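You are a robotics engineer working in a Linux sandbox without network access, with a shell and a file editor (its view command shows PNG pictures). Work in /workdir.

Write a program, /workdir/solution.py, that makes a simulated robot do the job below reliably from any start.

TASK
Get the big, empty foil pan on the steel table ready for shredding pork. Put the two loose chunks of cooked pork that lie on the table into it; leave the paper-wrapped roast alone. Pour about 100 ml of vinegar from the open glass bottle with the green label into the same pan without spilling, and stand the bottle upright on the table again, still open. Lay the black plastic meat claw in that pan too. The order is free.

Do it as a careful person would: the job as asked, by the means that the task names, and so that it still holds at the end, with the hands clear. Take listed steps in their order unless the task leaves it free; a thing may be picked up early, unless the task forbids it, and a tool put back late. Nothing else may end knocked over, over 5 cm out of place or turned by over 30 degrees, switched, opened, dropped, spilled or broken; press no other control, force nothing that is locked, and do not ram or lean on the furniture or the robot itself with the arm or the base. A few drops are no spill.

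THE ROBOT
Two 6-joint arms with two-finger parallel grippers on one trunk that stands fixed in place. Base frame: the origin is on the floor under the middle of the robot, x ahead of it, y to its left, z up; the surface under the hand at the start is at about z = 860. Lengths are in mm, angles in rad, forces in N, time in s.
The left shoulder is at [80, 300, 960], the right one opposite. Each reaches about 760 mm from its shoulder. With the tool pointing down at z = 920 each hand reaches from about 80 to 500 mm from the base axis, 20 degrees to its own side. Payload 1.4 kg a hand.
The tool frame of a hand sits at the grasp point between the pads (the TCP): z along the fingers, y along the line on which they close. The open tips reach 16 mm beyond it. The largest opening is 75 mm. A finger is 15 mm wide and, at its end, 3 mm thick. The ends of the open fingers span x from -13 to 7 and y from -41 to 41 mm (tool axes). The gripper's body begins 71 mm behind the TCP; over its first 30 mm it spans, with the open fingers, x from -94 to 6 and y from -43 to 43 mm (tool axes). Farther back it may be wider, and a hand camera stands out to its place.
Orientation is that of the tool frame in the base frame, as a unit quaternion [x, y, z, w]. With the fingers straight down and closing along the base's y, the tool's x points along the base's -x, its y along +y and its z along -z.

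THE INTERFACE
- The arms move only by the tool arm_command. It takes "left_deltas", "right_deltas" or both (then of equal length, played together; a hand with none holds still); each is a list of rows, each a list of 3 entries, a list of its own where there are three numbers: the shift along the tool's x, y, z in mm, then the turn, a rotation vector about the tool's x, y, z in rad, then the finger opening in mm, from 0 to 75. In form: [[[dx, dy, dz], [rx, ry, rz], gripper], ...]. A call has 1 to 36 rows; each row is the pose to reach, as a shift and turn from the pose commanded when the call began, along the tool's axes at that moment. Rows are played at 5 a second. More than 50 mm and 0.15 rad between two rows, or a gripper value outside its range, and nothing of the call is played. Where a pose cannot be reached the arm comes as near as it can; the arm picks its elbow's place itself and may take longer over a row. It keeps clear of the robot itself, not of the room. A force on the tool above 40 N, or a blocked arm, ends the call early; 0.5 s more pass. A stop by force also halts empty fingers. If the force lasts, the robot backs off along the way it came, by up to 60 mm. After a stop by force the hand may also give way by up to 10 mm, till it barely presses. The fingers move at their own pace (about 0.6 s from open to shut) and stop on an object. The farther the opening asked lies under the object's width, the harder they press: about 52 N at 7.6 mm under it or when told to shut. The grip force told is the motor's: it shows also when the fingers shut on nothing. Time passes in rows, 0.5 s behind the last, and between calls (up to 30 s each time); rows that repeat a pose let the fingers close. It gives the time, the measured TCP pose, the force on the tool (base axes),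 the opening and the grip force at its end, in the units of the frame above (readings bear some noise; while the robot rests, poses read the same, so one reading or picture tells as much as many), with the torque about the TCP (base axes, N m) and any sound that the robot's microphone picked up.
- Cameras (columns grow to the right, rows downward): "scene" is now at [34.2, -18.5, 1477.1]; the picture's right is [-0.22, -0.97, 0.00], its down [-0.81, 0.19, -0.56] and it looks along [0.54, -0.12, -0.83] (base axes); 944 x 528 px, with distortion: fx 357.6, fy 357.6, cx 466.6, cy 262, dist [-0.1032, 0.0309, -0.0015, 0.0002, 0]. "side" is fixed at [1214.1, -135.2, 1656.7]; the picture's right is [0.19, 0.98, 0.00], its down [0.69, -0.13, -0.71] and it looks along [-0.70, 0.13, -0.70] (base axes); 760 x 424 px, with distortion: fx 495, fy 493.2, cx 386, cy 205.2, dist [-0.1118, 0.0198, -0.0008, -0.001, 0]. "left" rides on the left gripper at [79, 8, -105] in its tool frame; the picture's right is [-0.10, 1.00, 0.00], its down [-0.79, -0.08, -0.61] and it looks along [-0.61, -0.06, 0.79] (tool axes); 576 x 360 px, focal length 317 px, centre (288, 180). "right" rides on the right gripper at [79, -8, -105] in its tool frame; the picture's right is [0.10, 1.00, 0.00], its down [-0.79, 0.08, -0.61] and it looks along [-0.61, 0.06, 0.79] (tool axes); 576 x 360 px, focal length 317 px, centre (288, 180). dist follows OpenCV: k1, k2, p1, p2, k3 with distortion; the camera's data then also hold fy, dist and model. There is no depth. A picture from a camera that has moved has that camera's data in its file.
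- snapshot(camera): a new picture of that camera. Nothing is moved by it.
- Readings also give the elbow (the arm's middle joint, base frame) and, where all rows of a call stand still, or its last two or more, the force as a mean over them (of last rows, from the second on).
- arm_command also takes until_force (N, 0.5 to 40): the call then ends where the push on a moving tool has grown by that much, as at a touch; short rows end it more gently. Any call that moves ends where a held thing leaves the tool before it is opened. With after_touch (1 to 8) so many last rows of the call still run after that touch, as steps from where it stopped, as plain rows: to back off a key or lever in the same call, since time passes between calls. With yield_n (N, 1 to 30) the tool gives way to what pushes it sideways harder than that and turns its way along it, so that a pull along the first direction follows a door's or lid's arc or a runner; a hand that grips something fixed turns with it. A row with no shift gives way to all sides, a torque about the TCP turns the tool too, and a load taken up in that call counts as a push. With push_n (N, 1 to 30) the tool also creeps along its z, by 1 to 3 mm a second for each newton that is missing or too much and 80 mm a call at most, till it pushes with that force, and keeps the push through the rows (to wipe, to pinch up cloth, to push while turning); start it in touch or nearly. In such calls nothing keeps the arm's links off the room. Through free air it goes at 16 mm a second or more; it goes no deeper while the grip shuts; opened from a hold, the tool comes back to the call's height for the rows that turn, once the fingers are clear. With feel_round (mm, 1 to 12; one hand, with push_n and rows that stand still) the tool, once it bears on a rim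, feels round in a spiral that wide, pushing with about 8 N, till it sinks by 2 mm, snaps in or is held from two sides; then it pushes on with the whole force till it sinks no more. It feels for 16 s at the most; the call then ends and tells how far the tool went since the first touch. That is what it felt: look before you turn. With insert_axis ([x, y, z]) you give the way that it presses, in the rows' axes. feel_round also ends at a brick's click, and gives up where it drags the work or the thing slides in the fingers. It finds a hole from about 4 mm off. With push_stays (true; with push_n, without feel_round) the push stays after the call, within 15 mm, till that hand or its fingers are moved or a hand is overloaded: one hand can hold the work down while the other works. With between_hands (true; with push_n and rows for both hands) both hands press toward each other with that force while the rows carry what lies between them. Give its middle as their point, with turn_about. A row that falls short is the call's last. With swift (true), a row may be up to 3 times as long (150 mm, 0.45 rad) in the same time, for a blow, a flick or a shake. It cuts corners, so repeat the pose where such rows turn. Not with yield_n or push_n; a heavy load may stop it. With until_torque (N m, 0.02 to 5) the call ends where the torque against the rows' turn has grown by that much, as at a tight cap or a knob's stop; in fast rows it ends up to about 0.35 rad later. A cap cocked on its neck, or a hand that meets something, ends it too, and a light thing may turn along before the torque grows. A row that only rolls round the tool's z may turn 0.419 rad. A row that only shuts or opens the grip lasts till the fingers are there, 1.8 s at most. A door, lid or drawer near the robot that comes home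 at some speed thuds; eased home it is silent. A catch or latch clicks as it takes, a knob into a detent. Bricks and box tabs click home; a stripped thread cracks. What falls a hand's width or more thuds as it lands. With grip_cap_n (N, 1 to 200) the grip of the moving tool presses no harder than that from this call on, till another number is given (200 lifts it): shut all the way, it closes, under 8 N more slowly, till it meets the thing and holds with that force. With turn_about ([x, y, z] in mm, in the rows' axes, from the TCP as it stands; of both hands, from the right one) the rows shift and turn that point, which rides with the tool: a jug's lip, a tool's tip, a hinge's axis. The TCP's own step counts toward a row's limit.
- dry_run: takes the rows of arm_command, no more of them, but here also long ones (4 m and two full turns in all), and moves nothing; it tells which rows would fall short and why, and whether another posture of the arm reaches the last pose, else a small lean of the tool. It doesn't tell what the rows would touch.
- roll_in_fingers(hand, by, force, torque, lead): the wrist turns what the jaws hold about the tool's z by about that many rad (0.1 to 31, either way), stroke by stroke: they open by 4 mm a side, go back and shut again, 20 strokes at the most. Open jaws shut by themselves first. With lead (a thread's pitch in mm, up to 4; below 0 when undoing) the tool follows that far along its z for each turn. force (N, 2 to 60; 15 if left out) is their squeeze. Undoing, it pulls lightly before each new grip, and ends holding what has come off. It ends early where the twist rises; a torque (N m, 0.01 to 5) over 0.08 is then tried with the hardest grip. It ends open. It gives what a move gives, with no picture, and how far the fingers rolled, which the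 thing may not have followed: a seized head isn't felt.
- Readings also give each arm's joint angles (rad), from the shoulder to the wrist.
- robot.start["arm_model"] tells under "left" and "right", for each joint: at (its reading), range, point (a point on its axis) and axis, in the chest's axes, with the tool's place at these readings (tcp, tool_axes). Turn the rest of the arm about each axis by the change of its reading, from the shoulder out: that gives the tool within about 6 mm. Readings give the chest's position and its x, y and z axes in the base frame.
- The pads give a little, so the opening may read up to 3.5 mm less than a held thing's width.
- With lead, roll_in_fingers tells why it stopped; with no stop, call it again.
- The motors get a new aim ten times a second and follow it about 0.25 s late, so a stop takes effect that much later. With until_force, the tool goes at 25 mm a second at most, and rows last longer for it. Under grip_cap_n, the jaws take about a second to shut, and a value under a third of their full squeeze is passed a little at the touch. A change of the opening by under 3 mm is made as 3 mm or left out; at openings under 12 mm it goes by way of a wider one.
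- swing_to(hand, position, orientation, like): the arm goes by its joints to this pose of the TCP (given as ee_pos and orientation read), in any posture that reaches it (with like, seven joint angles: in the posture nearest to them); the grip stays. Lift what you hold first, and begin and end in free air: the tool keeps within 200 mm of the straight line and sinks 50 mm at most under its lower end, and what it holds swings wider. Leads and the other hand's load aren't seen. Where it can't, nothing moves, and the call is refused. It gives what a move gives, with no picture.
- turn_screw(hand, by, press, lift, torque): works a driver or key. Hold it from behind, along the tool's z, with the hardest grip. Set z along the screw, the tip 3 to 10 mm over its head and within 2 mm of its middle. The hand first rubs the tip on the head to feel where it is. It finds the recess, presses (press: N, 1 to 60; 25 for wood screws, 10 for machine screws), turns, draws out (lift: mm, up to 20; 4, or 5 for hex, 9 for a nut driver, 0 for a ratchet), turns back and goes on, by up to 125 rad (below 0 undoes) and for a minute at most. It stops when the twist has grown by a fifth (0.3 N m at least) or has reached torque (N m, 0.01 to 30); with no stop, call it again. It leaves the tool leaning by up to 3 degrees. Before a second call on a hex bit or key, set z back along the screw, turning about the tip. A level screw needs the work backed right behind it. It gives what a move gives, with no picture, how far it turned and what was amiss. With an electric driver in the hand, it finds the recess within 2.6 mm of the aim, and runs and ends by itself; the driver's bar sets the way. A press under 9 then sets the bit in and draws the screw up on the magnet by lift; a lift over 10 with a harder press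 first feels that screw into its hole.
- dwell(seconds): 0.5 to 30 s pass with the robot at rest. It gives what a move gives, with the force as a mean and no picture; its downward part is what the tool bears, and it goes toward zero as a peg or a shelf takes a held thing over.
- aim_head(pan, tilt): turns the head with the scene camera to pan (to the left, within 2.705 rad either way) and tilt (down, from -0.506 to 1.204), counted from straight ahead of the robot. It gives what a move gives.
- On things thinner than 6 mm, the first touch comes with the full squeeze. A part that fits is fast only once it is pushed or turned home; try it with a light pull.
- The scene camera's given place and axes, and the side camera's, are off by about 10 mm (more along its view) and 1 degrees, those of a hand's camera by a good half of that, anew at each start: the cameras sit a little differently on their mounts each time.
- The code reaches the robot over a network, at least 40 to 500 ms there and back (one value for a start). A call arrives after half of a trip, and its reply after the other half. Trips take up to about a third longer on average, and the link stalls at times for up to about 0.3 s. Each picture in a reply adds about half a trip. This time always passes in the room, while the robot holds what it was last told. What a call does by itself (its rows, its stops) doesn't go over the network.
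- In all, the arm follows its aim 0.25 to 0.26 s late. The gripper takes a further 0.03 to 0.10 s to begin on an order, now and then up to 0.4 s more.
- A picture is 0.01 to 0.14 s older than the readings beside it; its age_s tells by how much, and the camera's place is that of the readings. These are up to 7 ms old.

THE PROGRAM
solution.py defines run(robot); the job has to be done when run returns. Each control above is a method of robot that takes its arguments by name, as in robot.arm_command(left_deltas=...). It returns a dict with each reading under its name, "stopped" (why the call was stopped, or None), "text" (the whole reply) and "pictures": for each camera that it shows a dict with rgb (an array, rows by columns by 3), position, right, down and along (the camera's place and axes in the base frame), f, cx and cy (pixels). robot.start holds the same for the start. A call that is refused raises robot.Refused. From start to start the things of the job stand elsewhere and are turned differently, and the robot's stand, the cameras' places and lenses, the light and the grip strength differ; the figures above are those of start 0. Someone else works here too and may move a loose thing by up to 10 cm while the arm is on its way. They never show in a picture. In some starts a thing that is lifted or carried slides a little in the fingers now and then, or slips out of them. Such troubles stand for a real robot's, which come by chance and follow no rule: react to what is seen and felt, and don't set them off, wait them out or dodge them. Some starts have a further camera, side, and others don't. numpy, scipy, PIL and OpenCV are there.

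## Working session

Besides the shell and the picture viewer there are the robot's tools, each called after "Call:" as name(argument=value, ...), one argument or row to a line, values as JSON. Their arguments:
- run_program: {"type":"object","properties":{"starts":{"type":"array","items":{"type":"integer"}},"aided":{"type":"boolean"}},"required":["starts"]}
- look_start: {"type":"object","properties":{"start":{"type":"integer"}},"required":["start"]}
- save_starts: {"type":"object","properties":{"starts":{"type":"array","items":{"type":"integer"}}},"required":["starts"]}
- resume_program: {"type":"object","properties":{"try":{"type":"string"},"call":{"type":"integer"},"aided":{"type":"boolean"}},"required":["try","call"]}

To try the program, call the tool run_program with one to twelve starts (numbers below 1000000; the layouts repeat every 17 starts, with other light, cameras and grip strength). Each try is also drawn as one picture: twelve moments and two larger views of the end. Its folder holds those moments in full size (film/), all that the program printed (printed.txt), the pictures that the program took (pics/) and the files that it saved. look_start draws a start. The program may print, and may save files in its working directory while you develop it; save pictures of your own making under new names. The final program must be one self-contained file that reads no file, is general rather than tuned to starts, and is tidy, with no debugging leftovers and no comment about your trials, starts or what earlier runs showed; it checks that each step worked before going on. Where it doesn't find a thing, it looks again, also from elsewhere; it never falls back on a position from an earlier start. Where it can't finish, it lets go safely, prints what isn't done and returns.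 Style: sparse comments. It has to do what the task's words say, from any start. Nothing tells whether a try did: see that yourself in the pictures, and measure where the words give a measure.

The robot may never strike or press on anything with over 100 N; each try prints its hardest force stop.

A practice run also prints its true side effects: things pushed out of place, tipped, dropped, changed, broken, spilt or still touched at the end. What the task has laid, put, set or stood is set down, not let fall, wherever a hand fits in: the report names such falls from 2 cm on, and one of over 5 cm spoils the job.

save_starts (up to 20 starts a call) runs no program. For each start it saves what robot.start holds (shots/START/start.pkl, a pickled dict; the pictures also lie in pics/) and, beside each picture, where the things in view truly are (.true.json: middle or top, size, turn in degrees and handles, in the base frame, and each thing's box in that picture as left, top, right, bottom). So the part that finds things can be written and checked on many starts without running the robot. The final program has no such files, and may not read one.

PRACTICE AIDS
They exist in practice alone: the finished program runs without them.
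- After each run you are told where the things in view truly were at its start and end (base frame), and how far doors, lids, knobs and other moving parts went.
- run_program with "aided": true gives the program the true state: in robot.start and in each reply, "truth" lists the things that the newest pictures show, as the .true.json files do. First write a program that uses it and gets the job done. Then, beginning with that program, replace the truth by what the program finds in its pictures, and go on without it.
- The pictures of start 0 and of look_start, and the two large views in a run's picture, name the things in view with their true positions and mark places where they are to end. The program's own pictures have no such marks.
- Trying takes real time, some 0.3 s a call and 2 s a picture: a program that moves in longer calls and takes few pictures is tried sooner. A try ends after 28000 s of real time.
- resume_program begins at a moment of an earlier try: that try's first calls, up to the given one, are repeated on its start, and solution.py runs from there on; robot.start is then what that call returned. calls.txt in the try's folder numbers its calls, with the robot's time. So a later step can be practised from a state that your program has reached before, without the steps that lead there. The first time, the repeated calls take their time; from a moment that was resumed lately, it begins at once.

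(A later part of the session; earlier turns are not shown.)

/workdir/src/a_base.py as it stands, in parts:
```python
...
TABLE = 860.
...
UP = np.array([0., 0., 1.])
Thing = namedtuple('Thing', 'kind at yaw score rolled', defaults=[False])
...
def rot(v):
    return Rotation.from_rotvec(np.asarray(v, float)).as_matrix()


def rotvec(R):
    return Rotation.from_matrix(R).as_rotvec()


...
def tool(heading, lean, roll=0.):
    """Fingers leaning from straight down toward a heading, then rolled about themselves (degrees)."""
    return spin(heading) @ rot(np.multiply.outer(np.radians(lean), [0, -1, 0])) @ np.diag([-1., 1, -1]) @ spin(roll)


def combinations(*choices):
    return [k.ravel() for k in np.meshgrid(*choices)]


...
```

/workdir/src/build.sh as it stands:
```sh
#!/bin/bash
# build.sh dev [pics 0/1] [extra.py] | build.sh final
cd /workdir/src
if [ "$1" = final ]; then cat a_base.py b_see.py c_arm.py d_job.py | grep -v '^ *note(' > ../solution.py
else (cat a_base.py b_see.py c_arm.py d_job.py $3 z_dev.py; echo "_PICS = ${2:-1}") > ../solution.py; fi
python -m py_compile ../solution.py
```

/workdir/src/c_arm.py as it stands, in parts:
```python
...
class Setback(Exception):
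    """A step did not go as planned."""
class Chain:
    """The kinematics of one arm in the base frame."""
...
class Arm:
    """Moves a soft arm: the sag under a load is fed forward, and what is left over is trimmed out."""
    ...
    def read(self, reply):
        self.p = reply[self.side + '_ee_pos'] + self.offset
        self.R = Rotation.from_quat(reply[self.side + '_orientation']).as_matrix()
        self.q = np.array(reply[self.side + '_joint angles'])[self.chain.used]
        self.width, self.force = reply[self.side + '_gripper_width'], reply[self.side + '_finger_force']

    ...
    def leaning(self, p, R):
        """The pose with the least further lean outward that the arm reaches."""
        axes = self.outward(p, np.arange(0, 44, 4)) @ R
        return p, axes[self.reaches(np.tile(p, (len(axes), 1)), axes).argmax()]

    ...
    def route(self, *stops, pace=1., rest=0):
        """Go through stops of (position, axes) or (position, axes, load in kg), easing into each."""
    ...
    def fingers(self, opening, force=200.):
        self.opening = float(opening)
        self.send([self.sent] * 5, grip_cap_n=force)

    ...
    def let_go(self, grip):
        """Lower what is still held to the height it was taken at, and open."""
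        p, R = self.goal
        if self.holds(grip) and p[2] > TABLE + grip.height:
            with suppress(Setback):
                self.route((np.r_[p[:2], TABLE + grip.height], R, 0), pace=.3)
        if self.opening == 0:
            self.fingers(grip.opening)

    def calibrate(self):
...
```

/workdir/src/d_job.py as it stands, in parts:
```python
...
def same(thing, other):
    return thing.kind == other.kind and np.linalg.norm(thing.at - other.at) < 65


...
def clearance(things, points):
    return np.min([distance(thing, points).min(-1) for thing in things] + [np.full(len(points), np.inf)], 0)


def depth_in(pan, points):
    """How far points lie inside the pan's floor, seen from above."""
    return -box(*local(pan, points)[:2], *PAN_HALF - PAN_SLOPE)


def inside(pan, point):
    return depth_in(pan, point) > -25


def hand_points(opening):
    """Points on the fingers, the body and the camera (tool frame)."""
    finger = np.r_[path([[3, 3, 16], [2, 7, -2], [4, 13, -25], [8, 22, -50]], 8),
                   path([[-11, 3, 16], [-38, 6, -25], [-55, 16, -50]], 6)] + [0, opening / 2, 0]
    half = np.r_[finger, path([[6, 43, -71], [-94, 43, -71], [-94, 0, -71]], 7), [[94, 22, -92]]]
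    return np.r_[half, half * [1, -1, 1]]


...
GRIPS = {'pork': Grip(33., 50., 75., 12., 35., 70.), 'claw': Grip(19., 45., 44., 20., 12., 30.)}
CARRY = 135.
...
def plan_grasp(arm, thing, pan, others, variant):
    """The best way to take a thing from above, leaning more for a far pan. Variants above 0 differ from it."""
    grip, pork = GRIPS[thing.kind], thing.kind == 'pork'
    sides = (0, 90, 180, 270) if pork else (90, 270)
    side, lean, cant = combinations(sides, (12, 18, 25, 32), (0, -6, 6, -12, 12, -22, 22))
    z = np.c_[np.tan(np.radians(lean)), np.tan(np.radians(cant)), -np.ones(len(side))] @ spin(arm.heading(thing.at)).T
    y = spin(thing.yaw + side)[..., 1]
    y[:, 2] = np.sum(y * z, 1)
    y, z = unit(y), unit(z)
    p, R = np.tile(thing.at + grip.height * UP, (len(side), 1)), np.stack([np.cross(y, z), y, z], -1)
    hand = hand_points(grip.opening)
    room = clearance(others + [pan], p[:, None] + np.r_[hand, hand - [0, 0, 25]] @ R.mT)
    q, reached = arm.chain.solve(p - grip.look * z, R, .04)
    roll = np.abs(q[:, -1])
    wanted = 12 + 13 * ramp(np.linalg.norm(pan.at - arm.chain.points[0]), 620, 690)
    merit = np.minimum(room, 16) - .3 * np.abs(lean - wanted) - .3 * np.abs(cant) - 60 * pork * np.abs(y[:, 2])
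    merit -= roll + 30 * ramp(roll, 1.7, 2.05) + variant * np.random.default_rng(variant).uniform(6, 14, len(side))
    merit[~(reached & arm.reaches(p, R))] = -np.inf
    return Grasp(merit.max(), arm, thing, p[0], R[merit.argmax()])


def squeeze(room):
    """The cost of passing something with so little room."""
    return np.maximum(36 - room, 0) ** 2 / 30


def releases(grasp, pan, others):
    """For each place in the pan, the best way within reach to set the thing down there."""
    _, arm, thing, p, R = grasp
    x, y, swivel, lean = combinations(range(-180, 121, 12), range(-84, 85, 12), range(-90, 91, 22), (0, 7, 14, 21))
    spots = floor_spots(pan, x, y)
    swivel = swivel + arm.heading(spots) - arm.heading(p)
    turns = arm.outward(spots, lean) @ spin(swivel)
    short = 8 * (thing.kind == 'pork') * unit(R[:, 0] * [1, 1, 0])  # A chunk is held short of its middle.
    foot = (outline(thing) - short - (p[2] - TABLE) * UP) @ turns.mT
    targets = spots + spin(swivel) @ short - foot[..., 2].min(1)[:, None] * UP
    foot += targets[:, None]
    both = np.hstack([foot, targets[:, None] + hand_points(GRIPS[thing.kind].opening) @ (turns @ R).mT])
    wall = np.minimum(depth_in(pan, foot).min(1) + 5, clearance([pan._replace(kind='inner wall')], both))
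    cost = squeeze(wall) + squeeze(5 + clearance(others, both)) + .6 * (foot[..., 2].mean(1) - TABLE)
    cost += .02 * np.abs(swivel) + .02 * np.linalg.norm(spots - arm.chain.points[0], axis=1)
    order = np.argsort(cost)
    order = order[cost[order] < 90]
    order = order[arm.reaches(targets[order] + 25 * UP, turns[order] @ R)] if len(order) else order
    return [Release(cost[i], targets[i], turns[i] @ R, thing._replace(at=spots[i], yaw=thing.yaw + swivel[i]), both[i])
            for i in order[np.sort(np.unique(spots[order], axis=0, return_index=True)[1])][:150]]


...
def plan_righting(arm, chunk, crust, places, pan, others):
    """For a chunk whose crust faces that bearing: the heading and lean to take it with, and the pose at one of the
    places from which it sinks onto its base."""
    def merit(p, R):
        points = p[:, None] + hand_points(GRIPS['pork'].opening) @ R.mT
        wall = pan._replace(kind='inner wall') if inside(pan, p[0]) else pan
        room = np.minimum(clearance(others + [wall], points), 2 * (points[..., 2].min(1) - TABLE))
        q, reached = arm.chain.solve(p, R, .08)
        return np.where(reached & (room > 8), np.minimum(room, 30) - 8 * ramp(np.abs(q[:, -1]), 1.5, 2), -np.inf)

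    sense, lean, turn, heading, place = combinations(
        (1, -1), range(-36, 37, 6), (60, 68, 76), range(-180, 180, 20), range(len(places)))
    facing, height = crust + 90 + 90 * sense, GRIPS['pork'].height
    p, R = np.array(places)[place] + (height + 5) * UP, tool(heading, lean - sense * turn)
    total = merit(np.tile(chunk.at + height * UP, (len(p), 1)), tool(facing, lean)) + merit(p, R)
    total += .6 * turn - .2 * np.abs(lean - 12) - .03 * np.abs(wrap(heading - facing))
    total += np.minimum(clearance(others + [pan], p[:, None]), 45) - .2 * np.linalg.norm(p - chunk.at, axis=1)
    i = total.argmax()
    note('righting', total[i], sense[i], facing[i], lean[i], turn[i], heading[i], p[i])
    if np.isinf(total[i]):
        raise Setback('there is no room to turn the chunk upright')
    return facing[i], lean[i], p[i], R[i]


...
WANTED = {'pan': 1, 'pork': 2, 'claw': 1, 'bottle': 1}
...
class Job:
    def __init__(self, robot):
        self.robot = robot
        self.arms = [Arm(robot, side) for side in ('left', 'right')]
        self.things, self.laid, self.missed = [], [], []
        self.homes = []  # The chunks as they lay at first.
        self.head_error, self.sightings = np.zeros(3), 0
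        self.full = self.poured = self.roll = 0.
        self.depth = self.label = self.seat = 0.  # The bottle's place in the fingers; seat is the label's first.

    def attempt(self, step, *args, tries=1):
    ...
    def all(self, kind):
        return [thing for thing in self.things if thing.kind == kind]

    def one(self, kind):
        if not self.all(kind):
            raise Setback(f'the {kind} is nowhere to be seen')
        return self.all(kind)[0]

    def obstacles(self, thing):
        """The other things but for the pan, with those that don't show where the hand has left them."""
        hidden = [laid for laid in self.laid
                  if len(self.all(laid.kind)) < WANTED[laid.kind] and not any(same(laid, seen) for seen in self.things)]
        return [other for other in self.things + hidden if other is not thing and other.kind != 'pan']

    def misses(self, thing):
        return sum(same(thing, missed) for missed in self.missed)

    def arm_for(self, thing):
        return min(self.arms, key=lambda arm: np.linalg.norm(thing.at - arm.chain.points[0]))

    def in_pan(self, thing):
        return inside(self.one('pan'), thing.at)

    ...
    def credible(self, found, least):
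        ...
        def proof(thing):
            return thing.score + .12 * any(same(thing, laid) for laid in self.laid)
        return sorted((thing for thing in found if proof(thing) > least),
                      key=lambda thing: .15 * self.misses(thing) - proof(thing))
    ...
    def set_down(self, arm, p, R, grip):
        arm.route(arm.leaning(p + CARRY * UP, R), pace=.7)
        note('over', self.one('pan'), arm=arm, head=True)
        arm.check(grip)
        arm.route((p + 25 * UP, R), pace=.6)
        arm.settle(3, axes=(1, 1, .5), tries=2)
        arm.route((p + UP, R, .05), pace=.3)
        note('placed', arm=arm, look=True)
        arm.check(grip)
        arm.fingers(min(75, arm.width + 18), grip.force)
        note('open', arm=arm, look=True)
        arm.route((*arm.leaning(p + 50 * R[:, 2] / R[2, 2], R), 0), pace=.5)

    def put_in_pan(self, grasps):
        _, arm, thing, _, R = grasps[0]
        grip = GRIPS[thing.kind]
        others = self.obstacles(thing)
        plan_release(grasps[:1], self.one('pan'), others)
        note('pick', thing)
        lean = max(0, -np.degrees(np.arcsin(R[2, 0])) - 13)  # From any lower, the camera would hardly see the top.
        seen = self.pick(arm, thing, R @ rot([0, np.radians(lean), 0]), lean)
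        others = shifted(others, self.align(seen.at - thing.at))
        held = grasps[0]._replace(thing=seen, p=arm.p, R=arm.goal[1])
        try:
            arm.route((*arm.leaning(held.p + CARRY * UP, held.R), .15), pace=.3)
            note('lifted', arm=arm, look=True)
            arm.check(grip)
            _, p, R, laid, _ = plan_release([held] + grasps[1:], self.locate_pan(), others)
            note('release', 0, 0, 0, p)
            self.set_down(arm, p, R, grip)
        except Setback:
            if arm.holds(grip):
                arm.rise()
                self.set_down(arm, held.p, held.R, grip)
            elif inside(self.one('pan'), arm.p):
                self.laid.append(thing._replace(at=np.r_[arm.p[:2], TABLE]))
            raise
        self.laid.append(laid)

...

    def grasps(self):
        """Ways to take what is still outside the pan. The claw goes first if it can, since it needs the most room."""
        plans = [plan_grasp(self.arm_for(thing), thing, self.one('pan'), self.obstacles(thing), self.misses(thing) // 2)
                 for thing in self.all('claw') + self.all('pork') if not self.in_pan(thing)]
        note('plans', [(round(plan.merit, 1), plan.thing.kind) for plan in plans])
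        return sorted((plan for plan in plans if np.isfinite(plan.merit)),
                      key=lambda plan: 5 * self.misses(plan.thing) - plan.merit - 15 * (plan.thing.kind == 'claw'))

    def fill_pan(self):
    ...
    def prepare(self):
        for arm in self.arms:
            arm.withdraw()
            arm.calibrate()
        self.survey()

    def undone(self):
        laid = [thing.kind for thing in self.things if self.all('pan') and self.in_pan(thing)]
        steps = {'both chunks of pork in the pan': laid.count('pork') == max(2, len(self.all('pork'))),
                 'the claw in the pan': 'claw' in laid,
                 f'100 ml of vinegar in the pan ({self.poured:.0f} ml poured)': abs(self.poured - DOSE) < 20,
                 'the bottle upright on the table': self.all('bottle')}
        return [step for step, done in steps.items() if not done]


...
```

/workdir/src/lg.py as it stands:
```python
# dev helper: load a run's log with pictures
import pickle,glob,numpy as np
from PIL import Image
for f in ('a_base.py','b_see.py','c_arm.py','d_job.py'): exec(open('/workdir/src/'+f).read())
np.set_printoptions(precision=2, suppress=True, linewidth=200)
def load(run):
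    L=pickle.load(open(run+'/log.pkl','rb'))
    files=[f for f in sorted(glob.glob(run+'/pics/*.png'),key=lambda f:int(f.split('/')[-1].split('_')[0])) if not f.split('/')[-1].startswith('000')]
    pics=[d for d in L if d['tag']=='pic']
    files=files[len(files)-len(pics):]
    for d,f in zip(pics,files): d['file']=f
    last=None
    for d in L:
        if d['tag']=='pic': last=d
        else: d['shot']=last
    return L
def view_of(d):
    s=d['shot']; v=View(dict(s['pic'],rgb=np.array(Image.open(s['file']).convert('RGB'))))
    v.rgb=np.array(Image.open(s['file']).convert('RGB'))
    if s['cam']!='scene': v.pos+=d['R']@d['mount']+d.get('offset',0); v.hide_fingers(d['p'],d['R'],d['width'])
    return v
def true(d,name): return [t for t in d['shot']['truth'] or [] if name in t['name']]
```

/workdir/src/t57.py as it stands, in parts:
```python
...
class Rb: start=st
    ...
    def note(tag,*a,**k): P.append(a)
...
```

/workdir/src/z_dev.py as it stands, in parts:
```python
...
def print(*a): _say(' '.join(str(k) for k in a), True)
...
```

```bash
cd /workdir/src; cat x5.py x6.py; grep -n -B8 -A6 "out of reach" ../runs/029_start407/notes.txt | cut -c1-220
```

```text
def run(robot):
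    job = Job(robot)
    for arm in job.arms:
        arm.withdraw()
    job.survey()
    job.attempt(job.fill_pan)


def _cube(robot):
    return [t for t in robot.truth if 'piece' in t['name'] and t['size'][0] < 60][0]

def run(robot):
    job = Job(robot); job.prepare()
    rng = np.random.default_rng(int(abs(robot.start['right_ee_pos'][0] * 1000 + robot.start['left_ee_pos'][1] * 77)))
    arm = job.arms[1]; grip = GRIPS['pork']; pan = job.one('pan')
    job.homes = job.all('pork'); home = min([h.at for h in job.homes], key=lambda p: p[1])
    for it in range(5):
        t = _cube(robot)
        if t['tilt'] > 30: break
        th = min(job.all('pork'), key=lambda c: np.linalg.norm(c.at[:2] - t['centre'][:2]))
        try:
            h = th.yaw + 90 * np.round((arm.heading(th.at) - th.yaw) / 90)
            job.pick(arm, th, tool(h, 5))
            arm.route((*arm.leaning(arm.p + 80 * UP, arm.goal[1]), .15))
            for _ in range(50):
                yaw = rng.uniform(-115, 115); p = home + [rng.uniform(-50, 40), rng.uniform(-70, 10), 0]; sense = rng.choice([1, -1])
                R2 = tool(arm.heading(p) + yaw, 5 + 52 * sense)
                if arm.reaches(np.array([p + 55 * UP, p + 90 * UP]), np.array([R2, R2])).all() and clearance(job.obstacles(th) + [pan], (p + 55 * UP + hand_points(75) @ R2.T)[None])[0] > 20: break
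            arm.route((p + 90 * UP, R2)); arm.route((p + 55 * UP, R2), pace=.6)
        except Setback as e: print(e)
        arm.fingers(75); job.attempt(arm.withdraw); job.survey(); job.missed = []
        t = _cube(robot)
        print('TIPPED', t['centre'], t['tilt'], 'crust', round(wrap(arm.heading(p) + yaw + 90 + 90 * sense)), 'seen', [c.rolled for c in job.all('pork')])
        for k in range(3):
            plans = [c for c in job.all('pork') if c.rolled]
            if not plans: break
            job.attempt(job.set_upright, arm, plans[0])
            job.attempt(arm.let_go, grip); job.attempt(arm.withdraw, tries=3); job.survey()
            t = _cube(robot); print('  ->', t['centre'], t['tilt'], 'seen', [c.rolled for c in job.all('pork')])
60-#103 t144 shut  | p[ 476.6 -275.7  888.4] e[-0.6 -0.9 -4.6] r[ 0.2  0.3 -0.1] w56.2 f11 load0.000
61-#103 t144 align [-0.09 -1.49  0.  ] [ 0.46 -0.17  0.  ]
62-#105 t148 lifted  | p[ 474.9 -276.2 1019.5] e[-1.7 -0.5 -3.9] r[ 0.2  0.1 -0. ] w52.9 f8 load0.150
63-#107 t150 pan [pan(625,-16 y1 s0.66)]
64-#107 t150 place 18.960 [pork(480,9 y84 s0.37)]
65-#107 t150 release 0 0 0 [478.81   1.08 892.88]
66-#109 t156 over pan(624,-15 y0 s0.70) | p[ 477.1   -3.6 1024.7] e[-1.7 -4.7 -3.2] r[ 0.   0.2 -0.7] w52.9 f8 load0.150
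67-#114 t161 placed  | p[479.7  -0.2 907.4] e[ 0.9 -1.3 13.5] r[ 0.3 -0.5 -0.2] w53.3 f11 load0.050
68:Setback: out of reach
69-#117 t171 parked  | p[ 196.3 -492.   985.3] e[ -3.7   8.  -34.7] r[ 0.2 -0.1  0.5] w71.2 f0 load0.000
70-#120 t173 survey [pan(623,-13 y0 s0.69) pork(482,-82 y6 s0.51) pork(480,12 y-90 s0.35) claw(555,-39 y0 s0.44) bottle(549,270 y0 s0.79)]
71-#120 t173 plans []
72-#124 t182 bottle [548.51 282.78 862.79] [ 0.04 -0.01  1.  ] 1.532 | p[ 453.2  398.1 1013.6] e[-0.6 -0.5  0.6] r[ 0.2  0.1 -0.1] w75.0 f0 load0.000
73-#128 t186 bottle [550.43 274.17 861.82] [-0.06  0.09  0.99] 1.412 | p[484.2 372.  979.3] e[-1.2 -0.9 -1.5] r[-0.3  0.3  0. ] w75.0 f0 load0.000
74-#133 t191 bottle [544.83 276.72 864.53] [0.01 0.03 1.  ] 1.354 | p[510.6 330.7 968.7] e[ 1.1 -0.2  3.9] r[ 0.3 -0.3 -0.4] w75.0 f0 load0.000
```

```bash
cd /workdir/src; cat t54.py; sed -n 60,70p ../runs/029_start401/calls.txt | cut -c1-200
```

```text
exec(open('lg.py').read())
def note(*a,**k): pass
st=pickle.load(open('../shots/0/start.pkl','rb'))
class Rb: start=st
arm=Arm(Rb,'right')
for dy in (0,100,-100):
  for ex,yaw in ((0,6),(25,0),(-25,12)):
    o=np.array([ex,dy,0.])
    T=[Thing('claw',np.array([585,-273,860.])+o,8,.4),Thing('pork',np.array([436,-260,860.])+o,yaw,.4),Thing('pork',np.array([432,-380,860.])+o,yaw,.4)]
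    pan=Thing('pan',np.array([630,-10,860.])+o,0,.6)
    G=[plan_grasp(arm,t,pan,[k for k in T if k is not t],0) for t in T]
    P=[]
    def note(tag,*a,**k): P.append(a)
    try: plan_release(G,pan,[])
    except Setback as e: print(e)
    print(dy,ex,[(round(g.merit),'lean%.0f'%np.degrees(np.arccos(-g.R[2,2])),'skew%.0f'%np.degrees(np.arcsin(g.R[2,1])),'yaw%.0f'%bearing(g.R[:,1])) for g in G], round(P[-1][0]),[(k.at[:2]-pan.at[:2]).round().tolist() for k in P[-1][1]])
60 82.1 s snapshot
61 85.7 s arm_command
62 85.8 s snapshot
63 87.0 s aim_head
64 87.1 s snapshot
65 92.5 s arm_command
66 94.1 s dwell
67 96.1 s arm_command
68 96.9 s arm_command
69 101.0 s arm_command
70 102.1 s aim_head
```

```bash
cd /workdir/src; cat > t59.py <<'EOF'
exec(open('lg.py').read())
L=load('../runs/029_start407')
for d in L:
    if d['tag'] in('over','placed','parked','shut') and 95<d['n']<120: print(d['tag'],d['n'],d['q'],d['p'],d['sent'][0],d['goal'][0], [l for l in d['last']['text'].split('\n') if 'reach' in l])
    if d['tag']=='pic' and 100<d['n']<120: print(d['n'],d['file'][-14:],[(t['centre'],t['tilt']) for t in d['truth'] if 'piece' in t['name']])
st=pickle.load(open('../shots/0/start.pkl','rb'))
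print(Chain(st,'right').range, st['arm_model']['right']['range'])
EOF
python t59.py; sed -n 107,118p ../runs/029_start407/calls.txt; grep -c "out of reach" ../runs/02*/notes.txt | grep -v ":0"
```

```text
103 /122_right.png [([496.0, -273.0, 885.0], 0), ([470.0, -77.0, 891.0], 0)]
shut 103 [ 0.06  0.57  1.41  0.96  1.56 -0.09] [ 476.6  -275.7   888.42] [ 476.48 -276.23  886.78] [ 477.2  -274.83  893.  ] []
105 /125_right.png [([486.0, -273.0, 989.0], 37), ([470.0, -77.0, 891.0], 0)]
107 /127_scene.png [([486.0, -273.0, 989.0], 37), ([470.0, -77.0, 891.0], 0)]
109 /129_scene.png [([491.0, 7.0, 992.0], 29), ([470.0, -77.0, 891.0], 0)]
over 109 [ 0.63  0.61  0.89  1.1   1.43 -0.81] [ 477.1    -3.6  1024.72] [ 481.04    1.63 1029.83] [ 478.81    1.08 1027.88] []
114 /134_right.png [([486.0, 14.0, 889.0], 0), ([470.0, -76.0, 891.0], 0)]
placed 114 [ 0.63  0.91  0.78  1.18  1.42 -0.81] [479.7   -0.2  907.42] [475.07   4.08 877.57] [478.81   1.08 893.88] []
parked 117 [-0.95 -0.21  1.96  1.14  1.57 -0.  ] [ 196.3  -492.    985.32] [ 200. -500. 1020.] [ 200. -500. 1020.] []
[[-2.58  3.02]
 [-1.54  2.06]
 [ 0.34  3.05]
 [-1.54  1.54]
 [ 0.03  3.11]
 [-2.06  2.06]] [[-2.58309, 3.01942], [-1.53589, 2.05949], [0.0, 0.0], [0.03491, 3.05433], [-1.53589, 1.53589], [0.03491, 3.10669], [-2.05949, 2.05949]]
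107 149.8 s snapshot
108 155.8 s arm_command
109 156.0 s snapshot
110 158.1 s arm_command
111 159.0 s arm_command
112 159.8 s arm_command
113 161.1 s arm_command
114 161.2 s snapshot
115 162.7 s arm_command
116 164.2 s arm_command
117 170.8 s arm_command
118 171.8 s arm_command
../runs/029_start407/notes.txt:1
```

```bash
cd /workdir/runs/029_start407; python - <<'EOF'
from PIL import Image
im=Image.new('RGB',(1152,360))
for i,f in enumerate(['125','134']): im.paste(Image.open(f'pics/{f}_right.png').convert('RGB'),(576*i,0))
im.save('/tmp/m2.png')
EOF
ls pics | sed -n 30,45p | tr '\n' ' '; ls film
```

```text
046_right.png 049_right.json 049_right.png 055_scene.json 055_scene.png 058_right.json 058_right.png 061_right.json 061_right.png 066_scene.json 066_scene.png 069_right.json 069_right.png 072_right.json 072_right.png 075_right.json 00_0s.png
01_23s.png
02_43s.png
03_66s.png
04_81s.png
05_104s.png
06_124s.png
07_148s.png
08_173s.png
09_209s.png
10_259s.png
11_301s.png
```

View /tmp/m2.png

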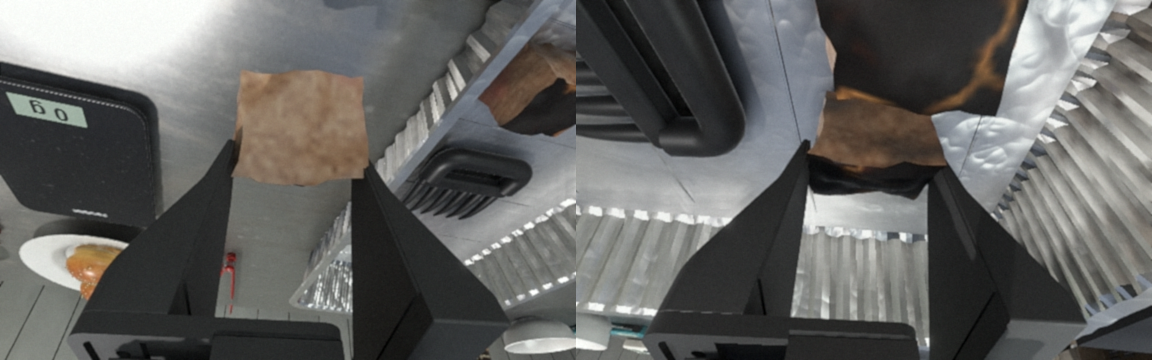

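```bash
cd /workdir/src && cat > ed.py <<'EOF'
def sub(f, pairs):
    s=open(f).read()
    for a,b in pairs:
        assert s.count(a)==1,(f,a,s.count(a))
        s=s.replace(a,b)
    open(f,'w').write(s)
EOF
python - <<'EOF'
from ed import sub
sub('d_job.py',[
("""def hand_points(opening):""","""def wall(pan, point):
    \"\"\"The pan as an obstacle to a hand that goes down at this point.\"\"\"
    return pan._replace(kind='inner wall') if inside(pan, point) else pan


def hand_points(opening):"""),
("room = clearance(others + [pan], p[:, None] + np.r_[hand","room = clearance(others + [wall(pan, thing.at)], p[:, None] + np.r_[hand"),
("""    wall = np.minimum(depth_in(pan, foot).min(1) + 5, clearance([pan._replace(kind='inner wall')], both))
    cost = squeeze(wall) + ""","""    room = np.minimum(depth_in(pan, foot).min(1) + 5, clearance([wall(pan, pan.at)], both))
    cost = squeeze(room) + """),
("""    \"\"\"For a chunk whose crust faces that bearing: the heading and lean to take it with, and the pose at one of the
    places from which it sinks onto its base.\"\"\"
""","""    \"\"\"For a chunk whose crust faces that bearing: the heading and lean to take it with, and the pose at one of the
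    places from which it sinks onto its base. A chunk with no room for that is only moved there.\"\"\"
"""),
("""        wall = pan._replace(kind='inner wall') if inside(pan, p[0]) else pan
        room = np.minimum(clearance(others + [wall], points), 2 * (points[..., 2].min(1) - TABLE))
""","""        room = np.minimum(clearance(others + [wall(pan, p[0])], points), 2 * (points[..., 2].min(1) - TABLE))
"""),
("""    sense, lean, turn, heading, place = combinations(
        (1, -1), range(-36, 37, 6), (60, 68, 76), range(-180, 180, 20), range(len(places)))
    facing, height = crust + 90 + 90 * sense, GRIPS['pork'].height
    p, R = np.array(places)[place] + (height + 5) * UP, tool(heading, lean - sense * turn)
""","""    ways = [(side, 0) for side in range(0, 360, 90)] + [(90 + 90 * np.sign(k), k) for k in (60, 68, 76, -60, -68, -76)]
    way, lean, heading, place = combinations(
        range(len(ways)), range(-36, 37, 6), range(-180, 180, 20), range(len(places)))
    facing, turn = (np.array(ways) + [crust, 0])[way].T
    height = GRIPS['pork'].height
    p, R = np.array(places)[place] + (height + 5 * (turn[:, None] != 0)) * UP, tool(heading, lean - turn)
"""),
("    total += .6 * turn - .2","    total += .6 * np.abs(turn) - 50 * (turn == 0) - .2"),
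("note('righting', total[i], sense[i], facing[i]","note('righting', total[i], facing[i]"),
("""        self.things, self.laid, self.missed = [], [], []
""","""        self.things, self.laid, self.fallen, self.missed = [], [], [], []
"""),
("hidden = [laid for laid in self.laid\n","hidden = [laid for laid in self.laid + self.fallen\n"),
("any(same(thing, laid) for laid in self.laid)\n","any(same(thing, laid) for laid in self.laid + self.fallen)\n"),
("""        arm.fingers(min(75, arm.width + 18), grip.force)
        note('open', arm=arm, look=True)
        arm.route((*arm.leaning(p + 50 * R[:, 2] / R[2, 2], R), 0), pace=.5)
""","""        with suppress(Setback):
            arm.fingers(min(75, arm.width + 18), grip.force)
            note('open', arm=arm, look=True)
            arm.route((*arm.leaning(p + 50 * R[:, 2] / R[2, 2], R), 0), pace=.5)
"""),
("self.laid.append(thing._replace(at=np.r_[arm.p[:2], TABLE]))","self.fallen.append(thing._replace(at=np.r_[arm.p[:2], TABLE]))"),
("""    def grasps(self):
        \"\"\"Ways to take what is still outside the pan. The claw goes first if it can, since it needs the most room.\"\"\"
        plans = [plan_grasp(self.arm_for(thing), thing, self.one('pan'), self.obstacles(thing), self.misses(thing) // 2)
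                 for thing in self.all('claw') + self.all('pork') if not self.in_pan(thing)]
        note('plans', [(round(plan.merit, 1), plan.thing.kind) for plan in plans])
        return sorted((plan for plan in plans if np.isfinite(plan.merit)),
                      key=lambda plan: 5 * self.misses(plan.thing) - plan.merit - 15 * (plan.thing.kind == 'claw'))
""","""    def loose(self, kind):
        \"\"\"What is outside the pan, and what is in it without having been set down there.\"\"\"
        outside = [thing for thing in self.all(kind) if not self.in_pan(thing)]
        within = [thing for thing in self.all(kind) if self.in_pan(thing)]
        places = [laid.at for laid in self.laid if laid.kind == kind]
        for place in places[:len(within)]:
            del within[np.argmin([np.linalg.norm(thing.at - place) for thing in within])]
        return outside + within[:max(WANTED[kind] - len(outside) - len(places), 0)]

    def grasps(self):
        \"\"\"Ways to take what is loose. What has fallen into the pan goes first, and then the claw, which needs room.\"\"\"
        def rank(plan):
            thing = plan.thing
            return 5 * self.misses(thing) - plan.merit - 15 * (thing.kind == 'claw') - 30 * self.in_pan(thing)

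        plans = [plan_grasp(self.arm_for(thing), thing, self.one('pan'), self.obstacles(thing), self.misses(thing) // 2)
                 for thing in self.loose('claw') + self.loose('pork')]
        note('plans', [(round(plan.merit, 1), plan.thing.kind) for plan in plans])
        return sorted((plan for plan in plans if np.isfinite(plan.merit)), key=rank)
"""),
])
EOF
grep -n "def arm_for" -A2 d_job.py
```

```text
238:    def arm_for(self, thing):
239-        return min(self.arms, key=lambda arm: np.linalg.norm(thing.at - arm.chain.points[0]))
240-
```

```bash
cd /workdir/src && python - <<'EOF'
from ed import sub
sub('d_job.py',[
("""    def arm_for(self, thing):
        return min(self.arms, key=lambda arm: np.linalg.norm(thing.at - arm.chain.points[0]))
""","""    def arm_for(self, thing):
        \"\"\"The nearer arm. In the pan, it is the one on the pork's side, away from the bottle.\"\"\"
        at = self.homes[0].at if self.homes and self.in_pan(thing) else thing.at
        return min(self.arms, key=lambda arm: np.linalg.norm(at - arm.chain.points[0]))
"""),
("""        laid = [thing.kind for thing in self.things if self.all('pan') and self.in_pan(thing)]
        steps = {'both chunks of pork in the pan': laid.count('pork') == max(2, len(self.all('pork'))),
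                 'the claw in the pan': 'claw' in laid,
""","""        def placed(kind):
            upright = [thing for thing in self.all(kind) if not thing.rolled]
            return self.all('pan') and len(upright) >= WANTED[kind] and not self.loose(kind)

        steps = {'both chunks of pork set down in the pan': placed('pork'),
                 'the claw laid in the pan': placed('claw'),
"""),
])
EOF
cat > x8.py <<'EOF'


def run(robot):
    job = Job(robot); job.prepare()
    rng = np.random.default_rng(int(abs(robot.start['right_ee_pos'][0] * 1000 + robot.start['left_ee_pos'][1] * 77)))
    drops, count, real = set(rng.choice(4, 2, replace=False).tolist()), [0], job.set_down
    def set_down(arm, p, R, grip):
        count[0] += 1
        if count[0] - 1 in drops and inside(job.one('pan'), p):
            k = rng.uniform(.7, 1); p0, R0 = arm.goal; p1, R1 = arm.leaning(p + CARRY * UP, R)
            arm.route((p0 + k * (p1 - p0), R0 @ rot(k * rotvec(R0.T @ R1))), pace=.7)
            arm.fingers(min(75, arm.width + 14)); arm.fingers(0, grip.force); robot.snapshot(camera='scene')
            print('DROP', grip.height, [(t['name'][:5], [round(c) for c in t['centre']], t['tilt']) for t in robot.truth if 'piece' in t['name'] or 'claw' in t['name']])
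            raise Setback('test drop')
        real(arm, p, R, grip)
    job.set_down = set_down
    job.attempt(job.fill_pan)
    print(job.undone())
EOF
./build.sh dev 0 x8.py
cat > t60.py <<'EOF'
exec(open('lg.py').read())
import time
def note(*a,**k): P.append(a)
st=pickle.load(open('../shots/0/start.pkl','rb'))
class Rb: start=st
arm=Arm(Rb,'right')
pan=Thing('pan',np.array([630,-10,860.]),0,.6); claw=Thing('claw',np.array([568,-27,860.]),5,.4)
homes=[np.array([436,-260,860.]),np.array([432,-380,860.])]
for name,at in (('table',homes[0]),('pan',np.array([451,-59,860.])),('pan2',np.array([490,-90,860.])),('corner',np.array([440,-105,860.]))):
    out=[];t0=time.time()
    for crust in range(-180,180,30):
        P=[]
        try: plan_righting(arm,Thing('pork',at,crust,.4,True),crust,homes+[at]*(name=='table'),pan,[claw]); out.append('%d:%d/%d'%(crust,P[-1][4],P[-1][1]))
        except Setback: out.append('%d:--'%crust)
    print(name,' '.join(out),'%.1fs'%((time.time()-t0)/12))
EOF
python t60.py
```

```text
table -180:76/136 -150:76/136 -120:76/135 -90:76/132 -60:-76/131 -30:-60/127 0:-60/124 30:-60/109 60:-60/107 90:60/130 120:60/132 150:76/129 1.2s
pan -180:60/97 -150:60/87 -120:0/3 -90:0/12 -60:0/4 -30:0/3 0:0/12 30:0/4 60:0/3 90:0/12 120:0/4 150:60/89 0.8s
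pan2 -180:0/10 -150:-- -120:60/90 -90:60/91 -60:-- -30:0/8 0:0/10 30:-- 60:0/8 90:0/10 120:-- 150:0/8 0.8s
corner -180:-- -150:-- -120:-- -90:-- -60:-- -30:-- 0:-- 30:-- 60:-- 90:-- 120:-- 150:-- 0.8s
```

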